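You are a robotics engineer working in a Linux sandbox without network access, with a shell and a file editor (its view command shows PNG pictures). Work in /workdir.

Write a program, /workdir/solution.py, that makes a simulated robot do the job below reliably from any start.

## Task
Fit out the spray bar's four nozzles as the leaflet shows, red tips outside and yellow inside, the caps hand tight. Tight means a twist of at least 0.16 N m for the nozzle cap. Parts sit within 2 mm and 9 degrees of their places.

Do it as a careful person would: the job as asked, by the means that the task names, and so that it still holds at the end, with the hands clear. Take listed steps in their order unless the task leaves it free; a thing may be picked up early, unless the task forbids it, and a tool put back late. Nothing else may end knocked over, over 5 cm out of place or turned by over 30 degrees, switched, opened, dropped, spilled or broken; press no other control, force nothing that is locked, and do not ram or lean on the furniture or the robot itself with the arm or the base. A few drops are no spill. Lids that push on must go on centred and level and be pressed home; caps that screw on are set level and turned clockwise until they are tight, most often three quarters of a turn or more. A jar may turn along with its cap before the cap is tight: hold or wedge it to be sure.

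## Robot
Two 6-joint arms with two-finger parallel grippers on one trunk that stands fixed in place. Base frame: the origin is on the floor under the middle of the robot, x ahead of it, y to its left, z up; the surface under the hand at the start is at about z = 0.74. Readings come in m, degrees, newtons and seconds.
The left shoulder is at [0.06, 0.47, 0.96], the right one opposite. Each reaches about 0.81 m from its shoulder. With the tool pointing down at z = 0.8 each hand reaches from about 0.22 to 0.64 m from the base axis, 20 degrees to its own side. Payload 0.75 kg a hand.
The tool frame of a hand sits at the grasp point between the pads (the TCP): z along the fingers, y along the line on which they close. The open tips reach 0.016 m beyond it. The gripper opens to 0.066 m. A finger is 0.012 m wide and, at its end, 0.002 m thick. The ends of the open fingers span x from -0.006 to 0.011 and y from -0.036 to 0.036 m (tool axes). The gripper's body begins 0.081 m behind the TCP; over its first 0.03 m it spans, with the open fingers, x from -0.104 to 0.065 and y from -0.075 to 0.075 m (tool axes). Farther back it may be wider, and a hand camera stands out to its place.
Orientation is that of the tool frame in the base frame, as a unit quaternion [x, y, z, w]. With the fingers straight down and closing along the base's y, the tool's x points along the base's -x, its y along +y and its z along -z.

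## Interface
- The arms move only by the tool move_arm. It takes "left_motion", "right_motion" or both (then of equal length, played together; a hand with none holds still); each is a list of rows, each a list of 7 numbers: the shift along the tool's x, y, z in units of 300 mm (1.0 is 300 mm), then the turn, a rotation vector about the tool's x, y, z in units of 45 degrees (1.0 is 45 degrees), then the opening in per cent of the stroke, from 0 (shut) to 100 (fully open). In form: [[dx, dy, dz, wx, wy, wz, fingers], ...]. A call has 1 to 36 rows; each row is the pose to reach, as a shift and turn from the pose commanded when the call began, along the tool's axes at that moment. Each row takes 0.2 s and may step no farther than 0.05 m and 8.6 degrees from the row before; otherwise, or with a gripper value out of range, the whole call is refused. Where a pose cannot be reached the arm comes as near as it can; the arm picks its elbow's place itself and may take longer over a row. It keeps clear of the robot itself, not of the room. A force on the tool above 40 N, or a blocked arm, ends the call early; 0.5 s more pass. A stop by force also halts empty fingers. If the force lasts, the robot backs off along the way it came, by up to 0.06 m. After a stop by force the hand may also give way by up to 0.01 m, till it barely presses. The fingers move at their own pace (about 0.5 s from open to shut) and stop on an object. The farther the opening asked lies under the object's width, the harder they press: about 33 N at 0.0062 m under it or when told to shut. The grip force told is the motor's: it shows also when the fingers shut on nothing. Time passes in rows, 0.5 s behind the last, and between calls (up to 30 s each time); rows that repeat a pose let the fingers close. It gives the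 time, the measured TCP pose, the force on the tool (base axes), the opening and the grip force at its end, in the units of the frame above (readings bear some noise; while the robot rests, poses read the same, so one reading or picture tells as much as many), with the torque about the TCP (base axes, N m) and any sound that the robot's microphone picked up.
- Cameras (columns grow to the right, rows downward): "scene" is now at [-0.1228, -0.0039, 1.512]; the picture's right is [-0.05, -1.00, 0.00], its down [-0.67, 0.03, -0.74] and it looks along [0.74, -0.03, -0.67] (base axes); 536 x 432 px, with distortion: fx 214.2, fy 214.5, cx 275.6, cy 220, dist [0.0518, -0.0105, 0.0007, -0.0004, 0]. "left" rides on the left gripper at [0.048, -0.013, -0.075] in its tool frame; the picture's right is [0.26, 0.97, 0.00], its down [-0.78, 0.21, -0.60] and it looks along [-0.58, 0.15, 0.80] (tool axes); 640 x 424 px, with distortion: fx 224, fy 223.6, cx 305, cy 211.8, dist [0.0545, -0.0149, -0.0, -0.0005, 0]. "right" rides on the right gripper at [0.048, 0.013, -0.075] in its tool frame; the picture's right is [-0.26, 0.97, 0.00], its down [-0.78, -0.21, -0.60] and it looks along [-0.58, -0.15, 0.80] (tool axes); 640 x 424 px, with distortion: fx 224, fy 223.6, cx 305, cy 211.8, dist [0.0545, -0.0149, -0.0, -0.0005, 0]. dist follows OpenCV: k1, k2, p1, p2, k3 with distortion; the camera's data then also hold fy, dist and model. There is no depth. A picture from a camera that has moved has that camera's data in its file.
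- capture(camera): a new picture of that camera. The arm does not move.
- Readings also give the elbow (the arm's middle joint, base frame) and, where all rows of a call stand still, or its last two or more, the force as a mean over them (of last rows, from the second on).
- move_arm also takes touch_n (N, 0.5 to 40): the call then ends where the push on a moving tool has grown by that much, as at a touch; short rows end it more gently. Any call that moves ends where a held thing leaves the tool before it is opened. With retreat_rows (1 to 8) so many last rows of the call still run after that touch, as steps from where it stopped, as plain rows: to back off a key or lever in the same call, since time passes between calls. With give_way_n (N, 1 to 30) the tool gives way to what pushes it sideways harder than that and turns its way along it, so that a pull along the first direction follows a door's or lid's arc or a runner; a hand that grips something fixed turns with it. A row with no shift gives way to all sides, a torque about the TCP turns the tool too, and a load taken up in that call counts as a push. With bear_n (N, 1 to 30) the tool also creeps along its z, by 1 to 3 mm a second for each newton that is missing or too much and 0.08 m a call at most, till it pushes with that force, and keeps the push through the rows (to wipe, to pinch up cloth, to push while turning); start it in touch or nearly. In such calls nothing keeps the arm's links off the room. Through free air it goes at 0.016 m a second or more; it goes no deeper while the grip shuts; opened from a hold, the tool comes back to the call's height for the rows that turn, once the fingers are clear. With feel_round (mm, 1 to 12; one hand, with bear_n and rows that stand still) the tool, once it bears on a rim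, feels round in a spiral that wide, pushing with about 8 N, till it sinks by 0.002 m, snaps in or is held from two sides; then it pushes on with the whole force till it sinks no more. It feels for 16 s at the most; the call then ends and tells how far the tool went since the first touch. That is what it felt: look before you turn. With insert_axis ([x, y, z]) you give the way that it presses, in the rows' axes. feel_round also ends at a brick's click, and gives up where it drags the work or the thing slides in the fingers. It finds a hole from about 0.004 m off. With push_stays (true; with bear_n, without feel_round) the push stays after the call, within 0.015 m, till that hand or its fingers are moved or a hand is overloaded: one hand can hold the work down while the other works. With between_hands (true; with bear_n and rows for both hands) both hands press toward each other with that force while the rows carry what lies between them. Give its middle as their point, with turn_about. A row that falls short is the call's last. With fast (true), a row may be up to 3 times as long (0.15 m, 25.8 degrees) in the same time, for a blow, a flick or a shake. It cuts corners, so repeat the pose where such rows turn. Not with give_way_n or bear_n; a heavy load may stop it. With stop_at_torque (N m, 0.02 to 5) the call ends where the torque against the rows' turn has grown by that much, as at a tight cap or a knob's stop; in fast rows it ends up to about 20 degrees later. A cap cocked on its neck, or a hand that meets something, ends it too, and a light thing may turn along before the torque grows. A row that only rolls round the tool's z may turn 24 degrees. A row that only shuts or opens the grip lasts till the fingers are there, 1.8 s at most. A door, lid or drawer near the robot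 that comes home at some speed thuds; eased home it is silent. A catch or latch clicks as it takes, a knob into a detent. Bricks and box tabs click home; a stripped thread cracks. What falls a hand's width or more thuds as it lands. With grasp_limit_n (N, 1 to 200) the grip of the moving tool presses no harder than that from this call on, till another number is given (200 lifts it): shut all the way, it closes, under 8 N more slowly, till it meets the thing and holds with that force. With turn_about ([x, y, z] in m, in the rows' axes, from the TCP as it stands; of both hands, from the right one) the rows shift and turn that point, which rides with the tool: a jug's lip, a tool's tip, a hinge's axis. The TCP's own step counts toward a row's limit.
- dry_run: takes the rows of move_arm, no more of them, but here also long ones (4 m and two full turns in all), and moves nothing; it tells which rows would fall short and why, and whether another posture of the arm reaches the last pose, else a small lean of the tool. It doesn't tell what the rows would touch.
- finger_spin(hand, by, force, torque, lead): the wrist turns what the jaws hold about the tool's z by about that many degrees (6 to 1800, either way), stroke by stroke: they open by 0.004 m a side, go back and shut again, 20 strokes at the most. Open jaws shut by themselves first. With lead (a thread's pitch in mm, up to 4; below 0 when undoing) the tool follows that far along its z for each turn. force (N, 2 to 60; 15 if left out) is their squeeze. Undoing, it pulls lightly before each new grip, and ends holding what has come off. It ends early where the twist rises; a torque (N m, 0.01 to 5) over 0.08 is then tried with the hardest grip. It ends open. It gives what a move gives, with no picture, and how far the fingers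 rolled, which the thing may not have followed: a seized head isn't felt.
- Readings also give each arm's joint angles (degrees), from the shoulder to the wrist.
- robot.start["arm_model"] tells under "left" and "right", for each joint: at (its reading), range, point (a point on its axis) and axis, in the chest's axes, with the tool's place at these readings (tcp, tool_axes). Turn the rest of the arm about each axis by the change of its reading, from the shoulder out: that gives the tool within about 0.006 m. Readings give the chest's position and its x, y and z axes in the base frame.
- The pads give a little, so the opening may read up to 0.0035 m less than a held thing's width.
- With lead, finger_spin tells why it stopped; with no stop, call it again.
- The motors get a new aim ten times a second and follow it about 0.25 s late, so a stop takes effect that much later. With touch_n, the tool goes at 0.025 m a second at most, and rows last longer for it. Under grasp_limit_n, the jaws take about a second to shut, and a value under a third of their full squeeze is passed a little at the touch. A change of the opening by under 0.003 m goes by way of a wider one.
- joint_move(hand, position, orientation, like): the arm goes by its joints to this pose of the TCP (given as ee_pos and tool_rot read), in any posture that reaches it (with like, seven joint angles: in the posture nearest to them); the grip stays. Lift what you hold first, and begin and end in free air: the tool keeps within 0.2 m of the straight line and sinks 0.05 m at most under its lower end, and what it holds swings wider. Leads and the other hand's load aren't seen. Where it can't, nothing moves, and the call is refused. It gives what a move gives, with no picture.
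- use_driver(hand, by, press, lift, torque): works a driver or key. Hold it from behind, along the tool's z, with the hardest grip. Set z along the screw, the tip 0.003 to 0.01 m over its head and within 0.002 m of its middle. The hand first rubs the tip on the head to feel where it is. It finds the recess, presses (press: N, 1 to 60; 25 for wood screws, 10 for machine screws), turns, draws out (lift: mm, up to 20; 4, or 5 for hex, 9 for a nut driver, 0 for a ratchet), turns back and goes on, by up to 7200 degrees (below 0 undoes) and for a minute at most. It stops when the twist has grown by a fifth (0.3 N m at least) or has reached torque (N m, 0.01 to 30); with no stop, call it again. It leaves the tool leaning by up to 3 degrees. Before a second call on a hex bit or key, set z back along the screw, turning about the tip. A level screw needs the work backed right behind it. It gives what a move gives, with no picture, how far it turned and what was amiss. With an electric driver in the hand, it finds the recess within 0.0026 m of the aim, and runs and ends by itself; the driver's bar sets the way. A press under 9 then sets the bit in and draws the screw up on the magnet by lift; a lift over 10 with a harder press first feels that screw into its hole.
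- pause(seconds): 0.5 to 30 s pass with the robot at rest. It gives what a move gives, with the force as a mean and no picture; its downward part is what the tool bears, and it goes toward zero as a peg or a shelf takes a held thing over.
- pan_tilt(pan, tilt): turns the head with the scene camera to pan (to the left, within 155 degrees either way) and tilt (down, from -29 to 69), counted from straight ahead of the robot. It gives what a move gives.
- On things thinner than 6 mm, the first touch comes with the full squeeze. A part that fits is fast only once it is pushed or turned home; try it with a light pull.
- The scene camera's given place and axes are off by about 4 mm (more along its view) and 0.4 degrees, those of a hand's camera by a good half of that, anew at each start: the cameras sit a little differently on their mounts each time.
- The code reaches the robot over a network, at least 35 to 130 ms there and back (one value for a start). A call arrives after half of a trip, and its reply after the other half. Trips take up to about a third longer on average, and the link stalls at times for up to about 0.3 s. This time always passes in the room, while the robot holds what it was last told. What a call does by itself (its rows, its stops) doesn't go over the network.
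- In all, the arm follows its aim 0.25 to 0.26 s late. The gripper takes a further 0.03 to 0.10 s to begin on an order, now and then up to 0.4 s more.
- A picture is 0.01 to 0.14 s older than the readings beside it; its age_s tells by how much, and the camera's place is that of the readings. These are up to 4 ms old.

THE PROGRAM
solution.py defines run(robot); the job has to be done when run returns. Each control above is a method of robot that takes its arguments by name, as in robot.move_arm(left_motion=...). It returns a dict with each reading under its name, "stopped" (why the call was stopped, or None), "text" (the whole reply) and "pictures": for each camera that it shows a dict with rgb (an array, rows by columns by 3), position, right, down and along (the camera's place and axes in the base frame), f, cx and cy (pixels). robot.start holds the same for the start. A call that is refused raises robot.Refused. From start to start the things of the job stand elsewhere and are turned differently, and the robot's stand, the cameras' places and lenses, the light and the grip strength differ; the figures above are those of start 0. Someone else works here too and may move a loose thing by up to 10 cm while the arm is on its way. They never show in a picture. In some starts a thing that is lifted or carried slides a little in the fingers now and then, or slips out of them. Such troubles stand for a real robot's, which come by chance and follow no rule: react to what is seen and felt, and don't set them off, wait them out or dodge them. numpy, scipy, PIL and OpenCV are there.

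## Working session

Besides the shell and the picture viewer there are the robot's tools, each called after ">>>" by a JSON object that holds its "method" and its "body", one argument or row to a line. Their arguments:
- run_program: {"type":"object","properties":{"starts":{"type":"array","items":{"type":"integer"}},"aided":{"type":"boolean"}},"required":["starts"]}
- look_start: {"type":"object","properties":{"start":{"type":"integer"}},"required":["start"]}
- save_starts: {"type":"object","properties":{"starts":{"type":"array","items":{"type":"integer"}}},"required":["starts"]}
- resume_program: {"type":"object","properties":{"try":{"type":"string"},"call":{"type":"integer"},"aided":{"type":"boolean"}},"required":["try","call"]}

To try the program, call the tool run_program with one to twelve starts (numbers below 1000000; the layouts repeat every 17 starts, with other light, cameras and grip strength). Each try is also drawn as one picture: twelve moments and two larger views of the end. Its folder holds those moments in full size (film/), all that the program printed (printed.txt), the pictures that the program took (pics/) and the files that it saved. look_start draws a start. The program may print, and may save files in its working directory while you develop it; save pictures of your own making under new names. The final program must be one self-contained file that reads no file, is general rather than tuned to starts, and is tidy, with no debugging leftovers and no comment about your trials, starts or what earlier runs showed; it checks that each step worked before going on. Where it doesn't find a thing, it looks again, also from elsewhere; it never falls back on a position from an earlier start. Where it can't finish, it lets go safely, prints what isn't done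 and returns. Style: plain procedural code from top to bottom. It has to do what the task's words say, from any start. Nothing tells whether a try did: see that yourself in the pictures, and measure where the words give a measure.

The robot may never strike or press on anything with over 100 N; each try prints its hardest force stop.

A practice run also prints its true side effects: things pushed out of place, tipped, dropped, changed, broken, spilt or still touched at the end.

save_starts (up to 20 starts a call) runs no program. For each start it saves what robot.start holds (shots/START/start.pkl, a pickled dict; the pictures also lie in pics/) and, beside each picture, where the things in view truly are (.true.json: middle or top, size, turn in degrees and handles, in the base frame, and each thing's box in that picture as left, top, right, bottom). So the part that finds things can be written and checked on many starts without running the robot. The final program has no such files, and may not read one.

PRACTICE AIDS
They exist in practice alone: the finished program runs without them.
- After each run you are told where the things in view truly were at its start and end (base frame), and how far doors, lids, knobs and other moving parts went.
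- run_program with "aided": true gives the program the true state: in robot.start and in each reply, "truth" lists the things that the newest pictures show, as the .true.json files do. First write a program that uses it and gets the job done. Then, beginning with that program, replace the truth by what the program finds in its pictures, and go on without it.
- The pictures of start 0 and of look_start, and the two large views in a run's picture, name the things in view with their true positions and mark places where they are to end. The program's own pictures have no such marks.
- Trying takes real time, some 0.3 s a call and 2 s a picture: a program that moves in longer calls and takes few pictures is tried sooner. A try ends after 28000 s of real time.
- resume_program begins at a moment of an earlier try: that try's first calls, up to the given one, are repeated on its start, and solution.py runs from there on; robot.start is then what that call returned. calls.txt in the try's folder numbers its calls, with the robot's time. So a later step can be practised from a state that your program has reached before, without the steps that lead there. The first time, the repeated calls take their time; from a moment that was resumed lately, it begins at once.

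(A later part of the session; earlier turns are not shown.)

View /workdir/v/a.png

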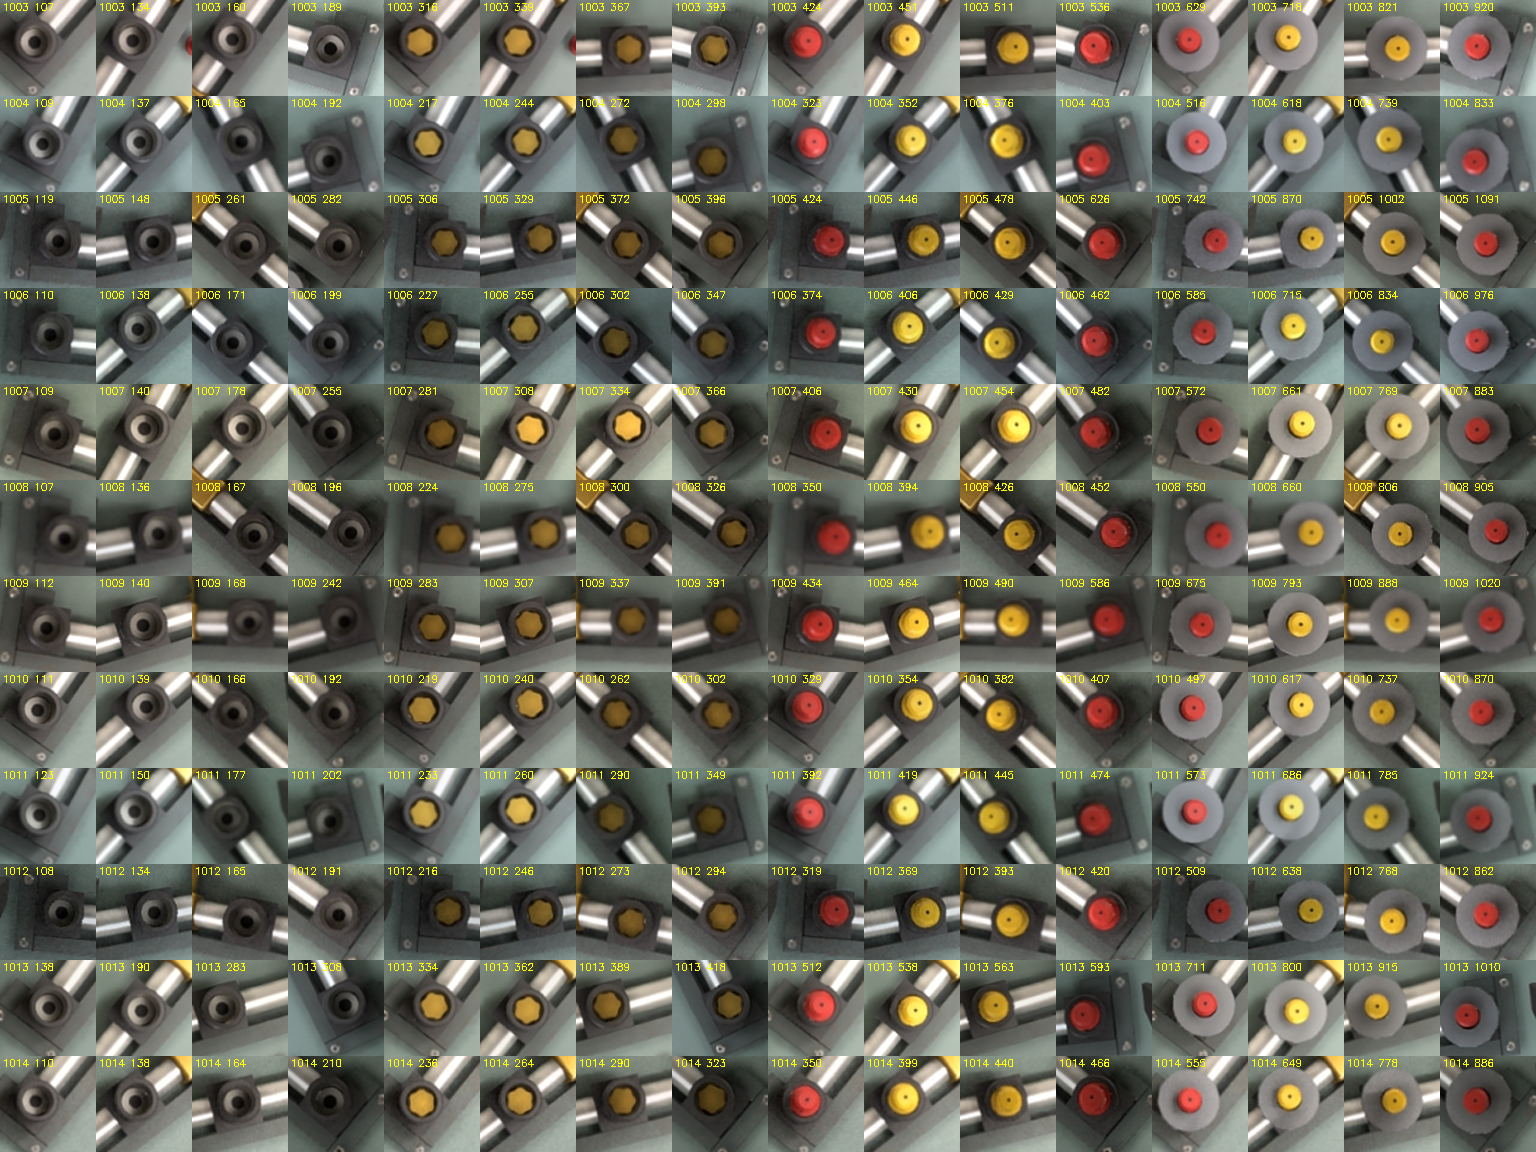

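>>> {"method": "run_program", "body": {
  "starts": [1015,1016,1017,1018,1019,2006,2007,2008,2011,2012,2016,2021],
  "aided": false
}}

```text
start 1015: the program ran to its end; ended at 1843 s after 842 calls; force stops 0; side effects: none; picture: runs/044_start1015/film.png
truly, at the start (base frame, m): nozzle strainer middle [0.433, 0.165, 0.766], turned 62.0 degrees; swirl core middle [0.261, -0.166, 0.758], turned 124.0 degrees; red spray tip middle [0.264, -0.364, 0.748], turned -162.0 degrees; nozzle strainer middle [0.425, -0.002, 0.766], turned -32.0 degrees; swirl core middle [0.379, 0.35, 0.744], turned 1.0 degrees; yellow spray tip middle [0.487, -0.253, 0.761], turned 118.0 degrees; nozzle strainer middle [0.354, 0.311, 0.766], turned -93.0 degrees; swirl core middle [0.292, 0.044, 0.758], turned -136.0 degrees; yellow spray tip middle [0.338, -0.226, 0.761], turned -174.0 degrees; nozzle strainer middle [0.48, 0.257, 0.766], turned 116.0 degrees; swirl core middle [0.369, 0.15, 0.758], turned -96.0 degrees; red spray tip middle [0.428, 0.052, 0.761], turned 171.0 degrees; nozzle cap middle [0.292, -0.036, 0.763], turned 89.0 degrees; nozzle cap middle [0.271, -0.243, 0.763], turned 103.0 degrees; nozzle cap middle [0.328, -0.359, 0.749], turned 149.0 degrees; nozzle cap middle [0.322, -0.093, 0.763], turned 75.0 degrees
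truly, at the end (base frame, m): red spray tip middle [0.48, 0.145, 0.811], turned 58.0 degrees; nozzle cap middle [0.48, 0.145, 0.803], turned 92.0 degrees; nozzle cap middle [0.48, -0.035, 0.803], turned 55.0 degrees; nozzle cap middle [0.48, -0.125, 0.803], turned -102.0 degrees; nozzle cap middle [0.48, 0.055, 0.803], turned 3.0 degrees; spark plug packet middle [0.38, -0.475, 0.75], turned -6.0 degrees; service kit box left front ear middle [0.326, -0.58, 0.741], turned to -0.0 degrees (shut 90.0, open 0.0); service kit box left side middle [0.414, -0.58, 0.741], turned to 0.0 degrees (shut 90.0, open 0.0); fuel filter packet middle [0.5, -0.475, 0.75], turned -85.0 degrees; service kit box left back ear middle [0.498, -0.58, 0.741], turned to 0.0 degrees (shut 90.0, open 0.0); service kit box front wall middle [0.328, -0.7, 0.741], turned to -0.0 degrees (shut 90.0, open 0.0); service kit box wall top middle [0.301, -0.7, 0.741], turned to -0.0 degrees (shut 90.0, open 0.0); service kit box inner wall middle [0.275, -0.7, 0.741], turned to -0.0 degrees (shut 90.0, open 0.0); service kit box middle [0.414, -0.7, 0.741], turned -90.0 degrees; blue spray tip middle [0.39, -0.234, 0.761], turned -90.0 degrees; service kit box left lid wing middle [0.582, -0.591, 0.741], turned to 0.0 degrees (shut 90.0, open 0.0)
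truly, parts that move: service kit box left front ear turns from 90 (shut) to 0 (open) degrees: -0 at the start, -0 to -0 on the way, -0 at the end; service kit box left side turns from 90 (shut) to 0 (open) degrees: 0 at the start, 0 to 0 on the way, 0 at the end; service kit box left back ear turns from 90 (shut) to 0 (open) degrees: 0 at the start, 0 to 0 on the way, 0 at the end; service kit box front wall turns from 90 (shut) to 0 (open) degrees: -0 at the start, -0 to -0 on the way, -0 at the end; service kit box wall top turns from 90 (shut) to 0 (open) degrees: -0 at the start, -0 to -0 on the way, -0 at the end; service kit box inner wall turns from 90 (shut) to 0 (open) degrees: -0 at the start, -0 to -0 on the way, -0 at the end; service kit box left lid wing turns from 90 (shut) to 0 (open) degrees: 0 at the start, 0 to 0 on the way, 0 at the end; service kit box back wall turns from 90 (shut) to 0 (open) degrees: -0 at the start, -0 to -0 on the way, -0 at the end
Trouble at nozzle 3: the robot reports: right hand out of reach, approached as far as the arm can.
All four nozzles are fitted out, and their caps are tight.

start 1016: the program ran to its end; ended at 1707 s after 801 calls; force stops 0; side effects: none; picture: runs/044_start1016/film.png
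truly, at the start (base frame, m): nozzle strainer middle [0.386, 0.312, 0.766], turned 90.0 degrees; swirl core middle [0.401, -0.118, 0.758], turned 89.0 degrees; red spray tip middle [0.425, 0.201, 0.761], turned 8.0 degrees; nozzle strainer middle [0.543, -0.135, 0.766], turned 51.0 degrees; swirl core middle [0.363, 0.114, 0.758], turned -174.0 degrees; yellow spray tip middle [0.394, 0.01, 0.761], turned -136.0 degrees; nozzle strainer middle [0.364, -0.039, 0.766], turned -46.0 degrees; yellow spray tip middle [0.543, 0.146, 0.761], turned 80.0 degrees; nozzle strainer middle [0.363, 0.048, 0.766], turned -105.0 degrees; red spray tip middle [0.534, -0.288, 0.761], turned 115.0 degrees; nozzle cap middle [0.379, -0.275, 0.763], turned 6.0 degrees; nozzle cap middle [0.462, -0.297, 0.763], turned 116.0 degrees; nozzle cap middle [0.48, -0.162, 0.763], turned 100.0 degrees; nozzle cap middle [0.562, -0.344, 0.749], turned -11.0 degrees; spray bar board middle [0.505, 0.01, 0.752], turned -90.0 degrees; spray bar pipe middle [0.595, 0.01, 0.781], turned -90.0 degrees
truly, at the end (base frame, m): red spray tip middle [0.58, 0.145, 0.811], turned 155.0 degrees; yellow spray tip middle [0.581, -0.034, 0.811], turned 120.0 degrees; yellow spray tip middle [0.58, 0.056, 0.811], turned 27.0 degrees; red spray tip middle [0.58, -0.124, 0.811], turned -160.0 degrees; nozzle cap middle [0.58, 0.056, 0.803], turned -151.0 degrees; nozzle cap middle [0.58, -0.034, 0.803], turned -69.0 degrees; nozzle cap middle [0.58, 0.146, 0.803], turned 151.0 degrees; nozzle cap middle [0.58, -0.124, 0.803], turned 56.0 degrees; spark plug packet middle [0.48, -0.475, 0.75], turned -6.0 degrees; service kit box left front ear middle [0.426, -0.58, 0.741], turned to -0.0 degrees (shut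 90.0, open 0.0); service kit box left side middle [0.514, -0.58, 0.741], turned to 0.0 degrees (shut 90.0, open 0.0); service kit box inner wall middle [0.375, -0.7, 0.741], turned to -0.0 degrees (shut 90.0, open 0.0); service kit box wall top middle [0.401, -0.7, 0.741], turned to -0.0 degrees (shut 90.0, open 0.0); service kit box front wall middle [0.428, -0.7, 0.741], turned to -0.0 degrees (shut 90.0, open 0.0); fuel filter packet middle [0.6, -0.475, 0.75], turned -85.0 degrees; blue spray tip middle [0.49, -0.234, 0.761], turned -90.0 degrees
truly, parts that move: service kit box left front ear turns from 90 (shut) to 0 (open) degrees: -0 at the start, -0 to -0 on the way, -0 at the end; service kit box left side turns from 90 (shut) to 0 (open) degrees: 0 at the start, 0 to 0 on the way, 0 at the end; service kit box left back ear turns from 90 (shut) to 0 (open) degrees: 0 at the start, 0 to 0 on the way, 0 at the end; service kit box inner wall turns from 90 (shut) to 0 (open) degrees: -0 at the start, -0 to -0 on the way, -0 at the end; service kit box wall top turns from 90 (shut) to 0 (open) degrees: -0 at the start, -0 to -0 on the way, -0 at the end; service kit box front wall turns from 90 (shut) to 0 (open) degrees: -0 at the start, -0 to -0 on the way, -0 at the end
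All four nozzles are fitted out, and their caps are tight.

start 1017: the program ran to its end; ended at 1897 s after 831 calls; force stops 0; side effects: none; picture: runs/044_start1017/film.png
truly, at the start (base frame, m): nozzle strainer middle [0.531, 0.14, 0.766], turned 42.0 degrees; swirl core middle [0.343, 0.076, 0.758], turned 167.0 degrees; nozzle strainer middle [0.307, -0.133, 0.766], turned 159.0 degrees; swirl core middle [0.482, -0.058, 0.758], turned -110.0 degrees; yellow spray tip middle [0.339, -0.094, 0.761], turned 43.0 degrees; nozzle strainer middle [0.495, 0.149, 0.766], turned -131.0 degrees; swirl core middle [0.291, 0.021, 0.744], turned 146.0 degrees; yellow spray tip middle [0.316, -0.26, 0.761], turned -21.0 degrees; nozzle strainer middle [0.398, 0.256, 0.766], turned 10.0 degrees; swirl core middle [0.283, 0.123, 0.744], turned 81.0 degrees; red spray tip middle [0.4, -0.247, 0.761], turned 144.0 degrees; nozzle cap middle [0.413, -0.014, 0.763], turned -60.0 degrees; nozzle cap middle [0.326, -0.303, 0.763], turned 1.0 degrees; nozzle cap middle [0.512, -0.248, 0.763], turned -75.0 degrees; nozzle cap middle [0.451, -0.212, 0.763], turned -59.0 degrees; blue spray tip middle [0.44, -0.1, 0.761], turned -90.0 degrees
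truly, at the end (base frame, m): yellow spray tip middle [0.53, 0.005, 0.811], turned 3.0 degrees; nozzle cap middle [0.531, 0.095, 0.803], turned -31.0 degrees; nozzle cap middle [0.53, -0.175, 0.803], turned -167.0 degrees; nozzle cap middle [0.53, -0.085, 0.803], turned -100.0 degrees; nozzle cap middle [0.53, 0.005, 0.803], turned 16.0 degrees; spark plug packet middle [0.43, -0.525, 0.75], turned -6.0 degrees; service kit box left front ear middle [0.376, -0.63, 0.741], turned to -0.0 degrees (shut 90.0, open 0.0); service kit box left side middle [0.463, -0.63, 0.741], turned to 0.0 degrees (shut 90.0, open 0.0); blue spray tip middle [0.44, -0.284, 0.761], turned -90.0 degrees; fuel filter packet middle [0.55, -0.525, 0.75], turned -85.0 degrees; service kit box left back ear middle [0.548, -0.63, 0.741], turned to 0.0 degrees (shut 90.0, open 0.0); service kit box inner wall middle [0.325, -0.75, 0.741], turned to -0.0 degrees (shut 90.0, open 0.0); service kit box wall top middle [0.351, -0.75, 0.741], turned to -0.0 degrees (shut 90.0, open 0.0); service kit box front wall middle [0.378, -0.75, 0.741], turned to -0.0 degrees (shut 90.0, open 0.0); service kit box middle [0.463, -0.75, 0.741], turned -90.0 degrees; service kit box left lid wing middle [0.631, -0.641, 0.741], turned to 0.0 degrees (shut 90.0, open 0.0)
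truly, parts that move: service kit box left front ear turns from 90 (shut) to 0 (open) degrees: -0 at the start, -0 to -0 on the way, -0 at the end; service kit box left side turns from 90 (shut) to 0 (open) degrees: 0 at the start, 0 to 0 on the way, 0 at the end; service kit box left back ear turns from 90 (shut) to 0 (open) degrees: 0 at the start, 0 to 0 on the way, 0 at the end; service kit box inner wall turns from 90 (shut) to 0 (open) degrees: -0 at the start, -0 to -0 on the way, -0 at the end; service kit box wall top turns from 90 (shut) to 0 (open) degrees: -0 at the start, -0 to -0 on the way, -0 at the end; service kit box front wall turns from 90 (shut) to 0 (open) degrees: -0 at the start, -0 to -0 on the way, -0 at the end; service kit box left lid wing turns from 90 (shut) to 0 (open) degrees: 0 at the start, 0 to 0 on the way, 0 at the end
All four nozzles are fitted out, and their caps are tight.

start 1018: the program ran to its end; ended at 2106 s after 962 calls; force stops 0; side effects: none; picture: runs/044_start1018/film.png
truly, at the start (base frame, m): nozzle strainer middle [0.409, 0.276, 0.766], turned 98.0 degrees; swirl core middle [0.482, -0.086, 0.758], turned 171.0 degrees; red spray tip middle [0.423, 0.144, 0.761], turned -37.0 degrees; nozzle strainer middle [0.481, 0.298, 0.752], turned 120.0 degrees; swirl core middle [0.3, 0.034, 0.747], turned -87.0 degrees; yellow spray tip middle [0.286, -0.167, 0.748], turned 60.0 degrees; nozzle strainer middle [0.332, 0.254, 0.766], turned 92.0 degrees; swirl core middle [0.402, -0.135, 0.758], turned 51.0 degrees; yellow spray tip middle [0.325, 0.083, 0.761], turned 83.0 degrees; nozzle strainer middle [0.45, 0.238, 0.766], turned 39.0 degrees; swirl core middle [0.378, 0.067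, 0.758], turned -45.0 degrees; red spray tip middle [0.309, -0.113, 0.761], turned 9.0 degrees; nozzle cap middle [0.466, -0.039, 0.763], turned 177.0 degrees; nozzle cap middle [0.359, -0.221, 0.763], turned -23.0 degrees; nozzle cap middle [0.293, -0.24, 0.756], turned -110.0 degrees; nozzle cap middle [0.483, -0.409, 0.749], turned 89.0 degrees
truly, at the end (base frame, m): yellow spray tip middle [0.53, 0.005, 0.811], turned -151.0 degrees; nozzle cap middle [0.53, 0.095, 0.803], turned 50.0 degrees; nozzle cap middle [0.53, 0.005, 0.803], turned 142.0 degrees; nozzle cap middle [0.53, -0.085, 0.803], turned -125.0 degrees; nozzle cap middle [0.53, -0.175, 0.803], turned 66.0 degrees; spark plug packet middle [0.43, -0.525, 0.75], turned -6.0 degrees; service kit box left front ear middle [0.376, -0.63, 0.741], turned to -0.0 degrees (shut 90.0, open 0.0); service kit box left side middle [0.464, -0.63, 0.741], turned to 0.0 degrees (shut 90.0, open 0.0); blue spray tip middle [0.44, -0.284, 0.761], turned -90.0 degrees; fuel filter packet middle [0.55, -0.525, 0.75], turned -85.0 degrees; service kit box left back ear middle [0.548, -0.63, 0.741], turned to 0.0 degrees (shut 90.0, open 0.0); service kit box inner wall middle [0.325, -0.75, 0.741], turned to -0.0 degrees (shut 90.0, open 0.0); service kit box wall top middle [0.351, -0.75, 0.741], turned to -0.0 degrees (shut 90.0, open 0.0); service kit box front wall middle [0.378, -0.75, 0.741], turned to -0.0 degrees (shut 90.0, open 0.0); service kit box middle [0.464, -0.75, 0.741], turned -90.0 degrees; service kit box left lid wing middle [0.632, -0.641, 0.741], turned to 0.0 degrees (shut 90.0, open 0.0)
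truly, parts that move: service kit box left front ear turns from 90 (shut) to 0 (open) degrees: -0 at the start, -0 to -0 on the way, -0 at the end; service kit box left side turns from 90 (shut) to 0 (open) degrees: 0 at the start, 0 to 0 on the way, 0 at the end; service kit box left back ear turns from 90 (shut) to 0 (open) degrees: 0 at the start, 0 to 0 on the way, 0 at the end; service kit box inner wall turns from 90 (shut) to 0 (open) degrees: -0 at the start, -0 to -0 on the way, -0 at the end; service kit box wall top turns from 90 (shut) to 0 (open) degrees: -0 at the start, -0 to -0 on the way, -0 at the end; service kit box front wall turns from 90 (shut) to 0 (open) degrees: -0 at the start, -0 to -0 on the way, -0 at the end; service kit box left lid wing turns from 90 (shut) to 0 (open) degrees: 0 at the start, 0 to 0 on the way, 0 at the end; service kit box back wall turns from 90 (shut) to 0 (open) degrees: -0 at the start, -0 to -0 on the way, -0 at the end
Trouble at nozzle 4: a red tip is not where it was.
All four nozzles are fitted out, and their caps are tight.

start 1019: the program ran to its end; ended at 1772 s after 857 calls; force stops 0; side effects: none; picture: runs/044_start1019/film.png
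truly, at the start (base frame, m): nozzle strainer middle [0.403, -0.222, 0.766], turned -172.0 degrees; swirl core middle [0.443, 0.003, 0.758], turned -54.0 degrees; red spray tip middle [0.562, -0.371, 0.748], turned -171.0 degrees; nozzle strainer middle [0.512, -0.009, 0.766], turned -2.0 degrees; swirl core middle [0.347, 0.079, 0.747], turned -29.0 degrees; yellow spray tip middle [0.441, -0.322, 0.761], turned -172.0 degrees; nozzle strainer middle [0.337, -0.045, 0.752], turned -52.0 degrees; yellow spray tip middle [0.525, 0.039, 0.761], turned 141.0 degrees; nozzle strainer middle [0.427, 0.206, 0.766], turned -132.0 degrees; swirl core middle [0.381, 0.263, 0.758], turned -18.0 degrees; red spray tip middle [0.588, -0.249, 0.761], turned 97.0 degrees; nozzle cap middle [0.471, -0.416, 0.749], turned 124.0 degrees; nozzle cap middle [0.466, 0.131, 0.763], turned -127.0 degrees; nozzle cap middle [0.394, 0.041, 0.763], turned 35.0 degrees; nozzle cap middle [0.472, -0.057, 0.763], turned -169.0 degrees; spray bar board middle [0.505, -0.04, 0.752], turned -90.0 degrees
truly, at the end (base frame, m): yellow spray tip middle [0.58, 0.005, 0.811], turned 92.0 degrees; nozzle cap middle [0.58, -0.175, 0.803], turned -111.0 degrees; nozzle cap middle [0.58, 0.095, 0.803], turned -42.0 degrees; nozzle cap middle [0.58, 0.005, 0.803], turned -9.0 degrees; nozzle cap middle [0.58, -0.085, 0.803], turned 123.0 degrees; spark plug packet middle [0.48, -0.525, 0.75], turned -6.0 degrees; service kit box left front ear middle [0.426, -0.63, 0.741], turned to -0.0 degrees (shut 90.0, open 0.0); blue spray tip middle [0.49, -0.284, 0.761], turned -90.0 degrees; service kit box left side middle [0.513, -0.63, 0.741], turned to 0.0 degrees (shut 90.0, open 0.0); fuel filter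 packet middle [0.6, -0.525, 0.75], turned -85.0 degrees; service kit box inner wall middle [0.375, -0.75, 0.741], turned to -0.0 degrees (shut 90.0, open 0.0); service kit box wall top middle [0.401, -0.75, 0.741], turned to -0.0 degrees (shut 90.0, open 0.0); service kit box front wall middle [0.428, -0.75, 0.741], turned to -0.0 degrees (shut 90.0, open 0.0); service kit box left back ear middle [0.598, -0.63, 0.741], turned to 0.0 degrees (shut 90.0, open 0.0); service kit box middle [0.513, -0.75, 0.741], turned -90.0 degrees; service kit box back wall middle [0.599, -0.75, 0.741], turned to -0.0 degrees (shut 90.0, open 0.0)
truly, parts that move: service kit box left front ear turns from 90 (shut) to 0 (open) degrees: -0 at the start, -0 to -0 on the way, -0 at the end; service kit box left side turns from 90 (shut) to 0 (open) degrees: 0 at the start, 0 to 0 on the way, 0 at the end; service kit box left back ear turns from 90 (shut) to 0 (open) degrees: 0 at the start, 0 to 0 on the way, 0 at the end; service kit box inner wall turns from 90 (shut) to 0 (open) degrees: -0 at the start, -0 to -0 on the way, -0 at the end; service kit box wall top turns from 90 (shut) to 0 (open) degrees: -0 at the start, -0 to -0 on the way, -0 at the end; service kit box front wall turns from 90 (shut) to 0 (open) degrees: -0 at the start, -0 to -0 on the way, -0 at the end; service kit box back wall turns from 90 (shut) to 0 (open) degrees: -0 at the start, -0 to -0 on the way, -0 at the end
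All four nozzles are fitted out, and their caps are tight.

start 2006: the program ran to its end; ended at 1822 s after 798 calls; force stops 0; side effects: none; picture: runs/044_start2006/film.png
truly, at the start (base frame, m): nozzle strainer middle [0.416, 0.444, 0.752], turned -18.0 degrees; swirl core middle [0.458, 0.193, 0.758], turned 150.0 degrees; red spray tip middle [0.397, -0.113, 0.761], turned -97.0 degrees; nozzle strainer middle [0.42, 0.11, 0.766], turned 74.0 degrees; swirl core middle [0.49, 0.435, 0.747], turned -2.0 degrees; yellow spray tip middle [0.297, -0.193, 0.748], turned 110.0 degrees; nozzle strainer middle [0.329, 0.267, 0.766], turned -161.0 degrees; swirl core middle [0.494, 0.381, 0.758], turned 179.0 degrees; yellow spray tip middle [0.325, -0.128, 0.761], turned -101.0 degrees; nozzle strainer middle [0.285, 0.319, 0.752], turned 78.0 degrees; red spray tip middle [0.49, 0.13, 0.761], turned 161.0 degrees; nozzle cap middle [0.494, -0.171, 0.763], turned 151.0 degrees; nozzle cap middle [0.374, 0.235, 0.763], turned 128.0 degrees; nozzle cap middle [0.494, -0.106, 0.763], turned 25.0 degrees; nozzle cap middle [0.356, -0.239, 0.749], turned 157.0 degrees; blue spray tip middle [0.44, 0.05, 0.761], turned -90.0 degrees
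truly, at the end (base frame, m): red spray tip middle [0.529, -0.025, 0.811], turned -131.0 degrees; yellow spray tip middle [0.531, 0.064, 0.811], turned -120.0 degrees; yellow spray tip middle [0.53, 0.155, 0.811], turned -117.0 degrees; nozzle cap middle [0.53, 0.065, 0.803], turned 140.0 degrees; nozzle cap middle [0.53, 0.245, 0.803], turned 51.0 degrees; nozzle cap middle [0.53, 0.155, 0.803], turned 2.0 degrees; nozzle cap middle [0.53, -0.025, 0.803], turned -64.0 degrees; service kit box left front ear middle [0.376, -0.48, 0.741], turned to -0.0 degrees (shut 90.0, open 0.0); service kit box inner wall middle [0.325, -0.6, 0.741], turned to -0.0 degrees (shut 90.0, open 0.0); service kit box wall top middle [0.351, -0.6, 0.741], turned to -0.0 degrees (shut 90.0, open 0.0); spark plug packet middle [0.43, -0.375, 0.75], turned -6.0 degrees; service kit box left side middle [0.463, -0.48, 0.741], turned to 0.0 degrees (shut 90.0, open 0.0); service kit box front wall middle [0.378, -0.6, 0.741], turned to -0.0 degrees (shut 90.0, open 0.0); service kit box middle [0.463, -0.6, 0.741], turned -90.0 degrees; service kit box left back ear middle [0.548, -0.48, 0.741], turned to 0.0 degrees (shut 90.0, open 0.0); fuel filter packet middle [0.55, -0.375, 0.75], turned -85.0 degrees
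truly, parts that move: service kit box left front ear turns from 90 (shut) to 0 (open) degrees: -0 at the start, -0 to -0 on the way, -0 at the end; service kit box inner wall turns from 90 (shut) to 0 (open) degrees: -0 at the start, -0 to -0 on the way, -0 at the end; service kit box wall top turns from 90 (shut) to 0 (open) degrees: -0 at the start, -0 to -0 on the way, -0 at the end; service kit box left side turns from 90 (shut) to 0 (open) degrees: 0 at the start, 0 to 0 on the way, 0 at the end; service kit box front wall turns from 90 (shut) to 0 (open) degrees: -0 at the start, -0 to -0 on the way, -0 at the end; service kit box left back ear turns from 90 (shut) to 0 (open) degrees: 0 at the start, 0 to 0 on the way, 0 at the end
All four nozzles are fitted out, and their caps are tight.

start 2007: the program ran to its end; ended at 1636 s after 743 calls; force stops 0; side effects: none; picture: runs/044_start2007/film.png
truly, at the start (base frame, m): nozzle strainer middle [0.434, -0.001, 0.766], turned 14.0 degrees; swirl core middle [0.366, -0.222, 0.758], turned -47.0 degrees; red spray tip middle [0.34, -0.02, 0.761], turned -149.0 degrees; nozzle strainer middle [0.31, 0.162, 0.766], turned 49.0 degrees; swirl core middle [0.414, 0.238, 0.758], turned -151.0 degrees; yellow spray tip middle [0.324, -0.344, 0.761], turned -37.0 degrees; nozzle strainer middle [0.365, 0.049, 0.766], turned -90.0 degrees; swirl core middle [0.445, -0.152, 0.758], turned 135.0 degrees; yellow spray tip middle [0.483, 0.076, 0.761], turned 2.0 degrees; nozzle strainer middle [0.479, 0.015, 0.766], turned -99.0 degrees; swirl core middle [0.314, 0.021, 0.758], turned 7.0 degrees; red spray tip middle [0.398, -0.276, 0.761], turned -86.0 degrees; nozzle cap middle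 [0.386, -0.059, 0.763], turned 132.0 degrees; nozzle cap middle [0.377, -0.131, 0.763], turned 100.0 degrees; nozzle cap middle [0.507, -0.382, 0.749], turned 143.0 degrees; nozzle cap middle [0.294, -0.14, 0.757], turned 40.0 degrees
truly, at the end (base frame, m): yellow spray tip middle [0.53, 0.005, 0.811], turned -47.0 degrees; nozzle cap middle [0.531, 0.095, 0.803], turned 71.0 degrees; nozzle cap middle [0.53, 0.005, 0.803], turned 129.0 degrees; nozzle cap middle [0.53, -0.175, 0.803], turned 136.0 degrees; nozzle cap middle [0.53, -0.085, 0.803], turned -40.0 degrees; spark plug packet middle [0.43, -0.525, 0.75], turned -6.0 degrees; service kit box left front ear middle [0.376, -0.63, 0.741], turned to -0.0 degrees (shut 90.0, open 0.0); service kit box left side middle [0.463, -0.63, 0.741], turned to 0.0 degrees (shut 90.0, open 0.0); blue spray tip middle [0.44, -0.284, 0.761], turned -90.0 degrees; fuel filter packet middle [0.55, -0.525, 0.75], turned -85.0 degrees; service kit box left back ear middle [0.548, -0.63, 0.741], turned to 0.0 degrees (shut 90.0, open 0.0); service kit box wall top middle [0.351, -0.75, 0.741], turned to -0.0 degrees (shut 90.0, open 0.0); service kit box inner wall middle [0.325, -0.75, 0.741], turned to -0.0 degrees (shut 90.0, open 0.0); service kit box front wall middle [0.378, -0.75, 0.741], turned to -0.0 degrees (shut 90.0, open 0.0); service kit box middle [0.463, -0.75, 0.741], turned -90.0 degrees; service kit box left lid wing middle [0.631, -0.641, 0.741], turned to 0.0 degrees (shut 90.0, open 0.0)
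truly, parts that move: service kit box left front ear turns from 90 (shut) to 0 (open) degrees: -0 at the start, -0 to -0 on the way, -0 at the end; service kit box left side turns from 90 (shut) to 0 (open) degrees: 0 at the start, 0 to 0 on the way, 0 at the end; service kit box left back ear turns from 90 (shut) to 0 (open) degrees: 0 at the start, 0 to 0 on the way, 0 at the end; service kit box left lid wing turns from 90 (shut) to 0 (open) degrees: 0 at the start, 0 to 0 on the way, 0 at the end; service kit box wall top turns from 90 (shut) to 0 (open) degrees: -0 at the start, -0 to -0 on the way, -0 at the end; service kit box inner wall turns from 90 (shut) to 0 (open) degrees: -0 at the start, -0 to -0 on the way, -0 at the end; service kit box front wall turns from 90 (shut) to 0 (open) degrees: -0 at the start, -0 to -0 on the way, -0 at the end
All four nozzles are fitted out, and their caps are tight.

start 2008: the program ran to its end; ended at 2006 s after 889 calls; force stops 0; side effects: none; picture: runs/044_start2008/film.png
truly, at the start (base frame, m): nozzle strainer middle [0.386, 0.069, 0.766], turned -115.0 degrees; swirl core middle [0.445, 0.143, 0.758], turned -147.0 degrees; red spray tip middle [0.486, 0.185, 0.761], turned -174.0 degrees; nozzle strainer middle [0.334, 0.21, 0.752], turned -7.0 degrees; swirl core middle [0.525, 0.249, 0.758], turned 103.0 degrees; yellow spray tip middle [0.485, -0.135, 0.761], turned 20.0 degrees; nozzle strainer middle [0.395, 0.338, 0.752], turned 166.0 degrees; swirl core middle [0.371, 0.176, 0.758], turned -99.0 degrees; yellow spray tip middle [0.395, 0.021, 0.761], turned 104.0 degrees; nozzle strainer middle [0.472, 0.286, 0.766], turned 47.0 degrees; swirl core middle [0.489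, 0.016, 0.758], turned -143.0 degrees; red spray tip middle [0.333, -0.308, 0.747], turned 45.0 degrees; nozzle cap middle [0.546, -0.333, 0.749], turned -96.0 degrees; nozzle cap middle [0.534, -0.108, 0.763], turned 104.0 degrees; nozzle cap middle [0.49, -0.358, 0.749], turned 54.0 degrees; nozzle cap middle [0.545, -0.244, 0.763], turned 168.0 degrees
truly, at the end (base frame, m): yellow spray tip middle [0.581, 0.055, 0.811], turned 61.0 degrees; nozzle cap middle [0.58, -0.035, 0.803], turned -161.0 degrees; nozzle cap middle [0.58, 0.145, 0.803], turned 118.0 degrees; nozzle cap middle [0.58, -0.125, 0.803], turned -4.0 degrees; nozzle cap middle [0.58, 0.055, 0.803], turned -129.0 degrees; spark plug packet middle [0.48, -0.475, 0.75], turned -6.0 degrees; service kit box left front ear middle [0.426, -0.58, 0.741], turned to -0.0 degrees (shut 90.0, open 0.0); service kit box left side middle [0.513, -0.58, 0.741], turned to 0.0 degrees (shut 90.0, open 0.0); service kit box inner wall middle [0.375, -0.7, 0.741], turned to -0.0 degrees (shut 90.0, open 0.0); service kit box wall top middle [0.401, -0.7, 0.741], turned to -0.0 degrees (shut 90.0, open 0.0); service kit box front wall middle [0.428, -0.7, 0.741], turned to -0.0 degrees (shut 90.0, open 0.0); fuel filter packet middle [0.6, -0.475, 0.75], turned -85.0 degrees; service kit box left back ear middle [0.598, -0.58, 0.741], turned to 0.0 degrees (shut 90.0, open 0.0); service kit box middle [0.513, -0.7, 0.741], turned -90.0 degrees; service kit box back wall middle [0.599, -0.7, 0.741], turned to -0.0 degrees (shut 90.0, open 0.0); service kit box right front ear middle [0.426, -0.82, 0.741], turned to -0.0 degrees (shut 90.0, open 0.0)
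truly, parts that move: service kit box left front ear turns from 90 (shut) to 0 (open) degrees: -0 at the start, -0 to -0 on the way, -0 at the end; service kit box left side turns from 90 (shut) to 0 (open) degrees: 0 at the start, 0 to 0 on the way, 0 at the end; service kit box inner wall turns from 90 (shut) to 0 (open) degrees: -0 at the start, -0 to -0 on the way, -0 at the end; service kit box wall top turns from 90 (shut) to 0 (open) degrees: -0 at the start, -0 to -0 on the way, -0 at the end; service kit box front wall turns from 90 (shut) to 0 (open) degrees: -0 at the start, -0 to -0 on the way, -0 at the end; service kit box left back ear turns from 90 (shut) to 0 (open) degrees: 0 at the start, 0 to 0 on the way, 0 at the end; service kit box left lid wing turns from 90 (shut) to 0 (open) degrees: 0 at the start, 0 to 0 on the way, 0 at the end; service kit box back wall turns from 90 (shut) to 0 (open) degrees: -0 at the start, -0 to -0 on the way, -0 at the end
All four nozzles are fitted out, and their caps are tight.

start 2011: the program ran to its end; ended at 2309 s after 1006 calls; force stops 0; side effects: none; picture: runs/044_start2011/film.png
truly, at the start (base frame, m): nozzle strainer middle [0.579, 0.273, 0.766], turned -114.0 degrees; swirl core middle [0.544, -0.199, 0.758], turned 69.0 degrees; red spray tip middle [0.464, 0.031, 0.761], turned -101.0 degrees; swirl core middle [0.478, -0.181, 0.758], turned 17.0 degrees; yellow spray tip middle [0.542, -0.302, 0.761], turned -5.0 degrees; nozzle strainer middle [0.521, 0.318, 0.766], turned -139.0 degrees; swirl core middle [0.371, 0.178, 0.758], turned -43.0 degrees; yellow spray tip middle [0.415, -0.308, 0.761], turned 70.0 degrees; nozzle strainer middle [0.335, 0.121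, 0.752], turned -95.0 degrees; swirl core middle [0.347, 0.09, 0.747], turned 30.0 degrees; red spray tip middle [0.41, 0.02, 0.761], turned 7.0 degrees; nozzle cap middle [0.398, 0.082, 0.763], turned 120.0 degrees; nozzle cap middle [0.51, 0.179, 0.763], turned 157.0 degrees; nozzle cap middle [0.332, -0.253, 0.755], turned -83.0 degrees; nozzle cap middle [0.468, -0.344, 0.749], turned 36.0 degrees; blue spray tip middle [0.49, -0.05, 0.761], turned -90.0 degrees
truly, at the end (base frame, m): red spray tip middle [0.58, 0.146, 0.811], turned -94.0 degrees; yellow spray tip middle [0.58, 0.055, 0.811], turned 78.0 degrees; yellow spray tip middle [0.58, -0.035, 0.811], turned 26.0 degrees; red spray tip middle [0.581, -0.125, 0.811], turned 32.0 degrees; nozzle cap middle [0.58, 0.056, 0.803], turned 129.0 degrees; nozzle cap middle [0.58, 0.146, 0.803], turned 122.0 degrees; nozzle cap middle [0.58, -0.034, 0.803], turned -127.0 degrees; nozzle cap middle [0.58, -0.124, 0.803], turned -141.0 degrees; spark plug packet middle [0.48, -0.475, 0.75], turned -6.0 degrees; service kit box left front ear middle [0.426, -0.58, 0.741], turned to -0.0 degrees (shut 90.0, open 0.0); service kit box left side middle [0.514, -0.58, 0.741], turned to 0.0 degrees (shut 90.0, open 0.0); service kit box inner wall middle [0.375, -0.7, 0.741], turned to -0.0 degrees (shut 90.0, open 0.0); service kit box wall top middle [0.401, -0.7, 0.741], turned to -0.0 degrees (shut 90.0, open 0.0); service kit box front wall middle [0.428, -0.7, 0.741], turned to -0.0 degrees (shut 90.0, open 0.0); fuel filter packet middle [0.6, -0.475, 0.75], turned -85.0 degrees; blue spray tip middle [0.49, -0.234, 0.761], turned -90.0 degrees
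truly, parts that move: service kit box left front ear turns from 90 (shut) to 0 (open) degrees: -0 at the start, -0 to -0 on the way, -0 at the end; service kit box left side turns from 90 (shut) to 0 (open) degrees: 0 at the start, 0 to 0 on the way, 0 at the end; service kit box inner wall turns from 90 (shut) to 0 (open) degrees: -0 at the start, -0 to -0 on the way, -0 at the end; service kit box wall top turns from 90 (shut) to 0 (open) degrees: -0 at the start, -0 to -0 on the way, -0 at the end; service kit box front wall turns from 90 (shut) to 0 (open) degrees: -0 at the start, -0 to -0 on the way, -0 at the end; service kit box left back ear turns from 90 (shut) to 0 (open) degrees: 0 at the start, 0 to 0 on the way, 0 at the end; service kit box left lid wing turns from 90 (shut) to 0 (open) degrees: 0 at the start, 0 to 0 on the way, 0 at the end
Trouble at nozzle 3: a core is not where it was.
All four nozzles are fitted out, and their caps are tight.

start 2012: the program ran to its end; ended at 2066 s after 925 calls; force stops 0; side effects: none; picture: runs/044_start2012/film.png
truly, at the start (base frame, m): nozzle strainer middle [0.357, 0.259, 0.766], turned 73.0 degrees; swirl core middle [0.297, -0.244, 0.747], turned 167.0 degrees; nozzle strainer middle [0.46, 0.25, 0.766], turned 118.0 degrees; swirl core middle [0.408, 0.061, 0.758], turned 100.0 degrees; yellow spray tip middle [0.487, -0.23, 0.761], turned 85.0 degrees; nozzle strainer middle [0.327, -0.116, 0.766], turned -88.0 degrees; swirl core middle [0.307, 0.186, 0.758], turned 178.0 degrees; yellow spray tip middle [0.408, -0.206, 0.761], turned -112.0 degrees; nozzle strainer middle [0.404, 0.22, 0.766], turned 111.0 degrees; swirl core middle [0.345, 0.048, 0.758],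 turned -97.0 degrees; red spray tip middle [0.29, -0.16, 0.748], turned 18.0 degrees; nozzle cap middle [0.288, -0.012, 0.755], turned -86.0 degrees; nozzle cap middle [0.379, -0.141, 0.763], turned -109.0 degrees; nozzle cap middle [0.35, -0.265, 0.763], turned -38.0 degrees; nozzle cap middle [0.42, -0.022, 0.763], turned 42.0 degrees; blue spray tip middle [0.44, -0.1, 0.761], turned -90.0 degrees
truly, at the end (base frame, m): yellow spray tip middle [0.53, 0.005, 0.811], turned 64.0 degrees; nozzle cap middle [0.53, 0.095, 0.803], turned -98.0 degrees; nozzle cap middle [0.53, -0.085, 0.803], turned -5.0 degrees; nozzle cap middle [0.53, -0.175, 0.803], turned 146.0 degrees; nozzle cap middle [0.53, 0.005, 0.803], turned 15.0 degrees; spark plug packet middle [0.43, -0.525, 0.75], turned -6.0 degrees; service kit box left front ear middle [0.376, -0.63, 0.741], turned to -0.0 degrees (shut 90.0, open 0.0); service kit box left side middle [0.463, -0.63, 0.741], turned to 0.0 degrees (shut 90.0, open 0.0); blue spray tip middle [0.44, -0.284, 0.761], turned -90.0 degrees; fuel filter packet middle [0.55, -0.525, 0.75], turned -85.0 degrees; service kit box left back ear middle [0.548, -0.63, 0.741], turned to 0.0 degrees (shut 90.0, open 0.0); service kit box inner wall middle [0.325, -0.75, 0.741], turned to -0.0 degrees (shut 90.0, open 0.0); service kit box wall top middle [0.351, -0.75, 0.741], turned to -0.0 degrees (shut 90.0, open 0.0); service kit box front wall middle [0.378, -0.75, 0.741], turned to -0.0 degrees (shut 90.0, open 0.0); service kit box middle [0.463, -0.75, 0.741], turned -90.0 degrees; service kit box left lid wing middle [0.631, -0.641, 0.741], turned to 0.0 degrees (shut 90.0, open 0.0)
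truly, parts that move: service kit box left front ear turns from 90 (shut) to 0 (open) degrees: -0 at the start, -0 to -0 on the way, -0 at the end; service kit box left side turns from 90 (shut) to 0 (open) degrees: 0 at the start, 0 to 0 on the way, 0 at the end; service kit box left back ear turns from 90 (shut) to 0 (open) degrees: 0 at the start, 0 to 0 on the way, 0 at the end; service kit box inner wall turns from 90 (shut) to 0 (open) degrees: -0 at the start, -0 to -0 on the way, -0 at the end; service kit box wall top turns from 90 (shut) to 0 (open) degrees: -0 at the start, -0 to -0 on the way, -0 at the end; service kit box front wall turns from 90 (shut) to 0 (open) degrees: -0 at the start, -0 to -0 on the way, -0 at the end; service kit box left lid wing turns from 90 (shut) to 0 (open) degrees: 0 at the start, 0 to 0 on the way, 0 at the end; service kit box back wall turns from 90 (shut) to 0 (open) degrees: -0 at the start, -0 to -0 on the way, -0 at the end
Trouble at nozzle 1: a cap is not where it was.
All four nozzles are fitted out, and their caps are tight.

start 2016: the program ran to its end; ended at 2217 s after 958 calls; force stops 0; side effects: none; picture: runs/044_start2016/film.png
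truly, at the start (base frame, m): nozzle strainer middle [0.466, 0.399, 0.746], turned 130.0 degrees; swirl core middle [0.412, 0.187, 0.758], turned 51.0 degrees; red spray tip middle [0.37, 0.095, 0.761], turned -120.0 degrees; nozzle strainer middle [0.34, 0.241, 0.766], turned -163.0 degrees; swirl core middle [0.478, -0.017, 0.758], turned 126.0 degrees; yellow spray tip middle [0.382, 0.015, 0.761], turned -47.0 degrees; nozzle strainer middle [0.316, 0.001, 0.766], turned -41.0 degrees; swirl core middle [0.507, 0.254, 0.758], turned 38.0 degrees; yellow spray tip middle [0.37, -0.175, 0.761], turned -46.0 degrees; nozzle strainer middle [0.277, 0.156, 0.746], turned -49.0 degrees; swirl core middle [0.489, 0.149, 0.758], turned 161.0 degrees; red spray tip middle [0.468, -0.287, 0.748], turned -163.0 degrees; nozzle cap middle [0.318, -0.279, 0.749], turned -54.0 degrees; nozzle cap middle [0.405, -0.096, 0.763], turned -70.0 degrees; nozzle cap middle [0.294, 0.095, 0.757], turned -25.0 degrees; nozzle cap middle [0.308, -0.129, 0.763], turned -34.0 degrees
truly, at the end (base frame, m): yellow spray tip middle [0.529, 0.016, 0.811], turned 30.0 degrees; nozzle cap middle [0.53, -0.074, 0.803], turned 96.0 degrees; nozzle cap middle [0.53, 0.106, 0.803], turned -107.0 degrees; nozzle cap middle [0.53, 0.196, 0.803], turned 125.0 degrees; nozzle cap middle [0.53, 0.016, 0.803], turned 178.0 degrees; service kit box left front ear middle [0.376, -0.53, 0.741], turned to -0.0 degrees (shut 90.0, open 0.0); spark plug packet middle [0.43, -0.425, 0.75], turned -6.0 degrees; service kit box left side middle [0.464, -0.53, 0.741], turned to 0.0 degrees (shut 90.0, open 0.0); service kit box wall top middle [0.351, -0.65, 0.741], turned to -0.0 degrees (shut 90.0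, open 0.0); service kit box inner wall middle [0.325, -0.65, 0.741], turned to -0.0 degrees (shut 90.0, open 0.0); service kit box front wall middle [0.378, -0.65, 0.741], turned to -0.0 degrees (shut 90.0, open 0.0); fuel filter packet middle [0.55, -0.425, 0.75], turned -85.0 degrees; service kit box middle [0.464, -0.65, 0.741], turned -90.0 degrees; service kit box left back ear middle [0.548, -0.53, 0.741], turned to 0.0 degrees (shut 90.0, open 0.0); service kit box back wall middle [0.549, -0.65, 0.741], turned to -0.0 degrees (shut 90.0, open 0.0); blue spray tip middle [0.44, -0.183, 0.761], turned -90.0 degrees
truly, parts that move: service kit box left front ear turns from 90 (shut) to 0 (open) degrees: -0 at the start, -0 to -0 on the way, -0 at the end; service kit box left side turns from 90 (shut) to 0 (open) degrees: 0 at the start, 0 to 0 on the way, 0 at the end; service kit box inner wall turns from 90 (shut) to 0 (open) degrees: -0 at the start, -0 to -0 on the way, -0 at the end; service kit box wall top turns from 90 (shut) to 0 (open) degrees: -0 at the start, -0 to -0 on the way, -0 at the end; service kit box left back ear turns from 90 (shut) to 0 (open) degrees: 0 at the start, 0 to 0 on the way, 0 at the end; service kit box front wall turns from 90 (shut) to 0 (open) degrees: -0 at the start, -0 to -0 on the way, -0 at the end; service kit box back wall turns from 90 (shut) to 0 (open) degrees: -0 at the start, -0 to -0 on the way, -0 at the end; service kit box left lid wing turns from 90 (shut) to 0 (open) degrees: 0 at the start, 0 to 0 on the way, 0 at the end
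Trouble at nozzle 2: the robot reports: left hand out of reach, approached as far as the arm can.
All four nozzles are fitted out, and their caps are tight.

start 2021: the program ran to its end; ended at 2061 s after 914 calls; force stops 0; side effects: none; picture: runs/044_start2021/film.png
truly, at the start (base frame, m): nozzle strainer middle [0.409, 0.276, 0.766], turned 98.0 degrees; swirl core middle [0.482, -0.086, 0.758], turned 171.0 degrees; red spray tip middle [0.423, 0.144, 0.761], turned -37.0 degrees; nozzle strainer middle [0.481, 0.298, 0.752], turned 120.0 degrees; swirl core middle [0.3, 0.034, 0.747], turned -87.0 degrees; yellow spray tip middle [0.286, -0.167, 0.748], turned 60.0 degrees; nozzle strainer middle [0.332, 0.254, 0.766], turned 92.0 degrees; swirl core middle [0.402, -0.135, 0.758], turned 51.0 degrees; yellow spray tip middle [0.325, 0.083, 0.761], turned 83.0 degrees; nozzle strainer middle [0.45, 0.238, 0.766], turned 39.0 degrees; swirl core middle [0.378, 0.067, 0.758], turned -45.0 degrees; red spray tip middle [0.309, -0.113, 0.761], turned 9.0 degrees; nozzle cap middle [0.466, -0.039, 0.763], turned 177.0 degrees; nozzle cap middle [0.359, -0.221, 0.763], turned -23.0 degrees; nozzle cap middle [0.293, -0.24, 0.756], turned -110.0 degrees; nozzle cap middle [0.483, -0.41, 0.749], turned 89.0 degrees
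truly, at the end (base frame, m): yellow spray tip middle [0.53, 0.005, 0.811], turned 29.0 degrees; nozzle cap middle [0.53, 0.095, 0.803], turned 128.0 degrees; nozzle cap middle [0.53, 0.005, 0.803], turned 98.0 degrees; nozzle cap middle [0.53, -0.085, 0.803], turned -125.0 degrees; nozzle cap middle [0.53, -0.175, 0.803], turned -21.0 degrees; spark plug packet middle [0.43, -0.525, 0.75], turned -6.0 degrees; service kit box left front ear middle [0.376, -0.63, 0.741], turned to -0.0 degrees (shut 90.0, open 0.0); service kit box left side middle [0.463, -0.63, 0.741], turned to 0.0 degrees (shut 90.0, open 0.0); blue spray tip middle [0.44, -0.284, 0.761], turned -90.0 degrees; fuel filter packet middle [0.55, -0.525, 0.75], turned -85.0 degrees; service kit box left back ear middle [0.548, -0.63, 0.741], turned to 0.0 degrees (shut 90.0, open 0.0); service kit box inner wall middle [0.325, -0.75, 0.741], turned to -0.0 degrees (shut 90.0, open 0.0); service kit box wall top middle [0.351, -0.75, 0.741], turned to -0.0 degrees (shut 90.0, open 0.0); service kit box front wall middle [0.378, -0.75, 0.741], turned to -0.0 degrees (shut 90.0, open 0.0); service kit box middle [0.463, -0.75, 0.741], turned -90.0 degrees; service kit box left lid wing middle [0.631, -0.641, 0.741], turned to 0.0 degrees (shut 90.0, open 0.0)
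truly, parts that move: service kit box left front ear turns from 90 (shut) to 0 (open) degrees: -0 at the start, -0 to -0 on the way, -0 at the end; service kit box left side turns from 90 (shut) to 0 (open) degrees: 0 at the start, 0 to 0 on the way, 0 at the end; service kit box left back ear turns from 90 (shut) to 0 (open) degrees: 0 at the start, 0 to 0 on the way, 0 at the end; service kit box inner wall turns from 90 (shut) to 0 (open) degrees: -0 at the start, -0 to -0 on the way, -0 at the end; service kit box wall top turns from 90 (shut) to 0 (open) degrees: -0 at the start, -0 to -0 on the way, -0 at the end; service kit box front wall turns from 90 (shut) to 0 (open) degrees: -0 at the start, -0 to -0 on the way, -0 at the end; service kit box left lid wing turns from 90 (shut) to 0 (open) degrees: 0 at the start, 0 to 0 on the way, 0 at the end; service kit box back wall turns from 90 (shut) to 0 (open) degrees: -0 at the start, -0 to -0 on the way, -0 at the end
Trouble at nozzle 2: a core is not where it was.
All four nozzles are fitted out, and their caps are tight.
```

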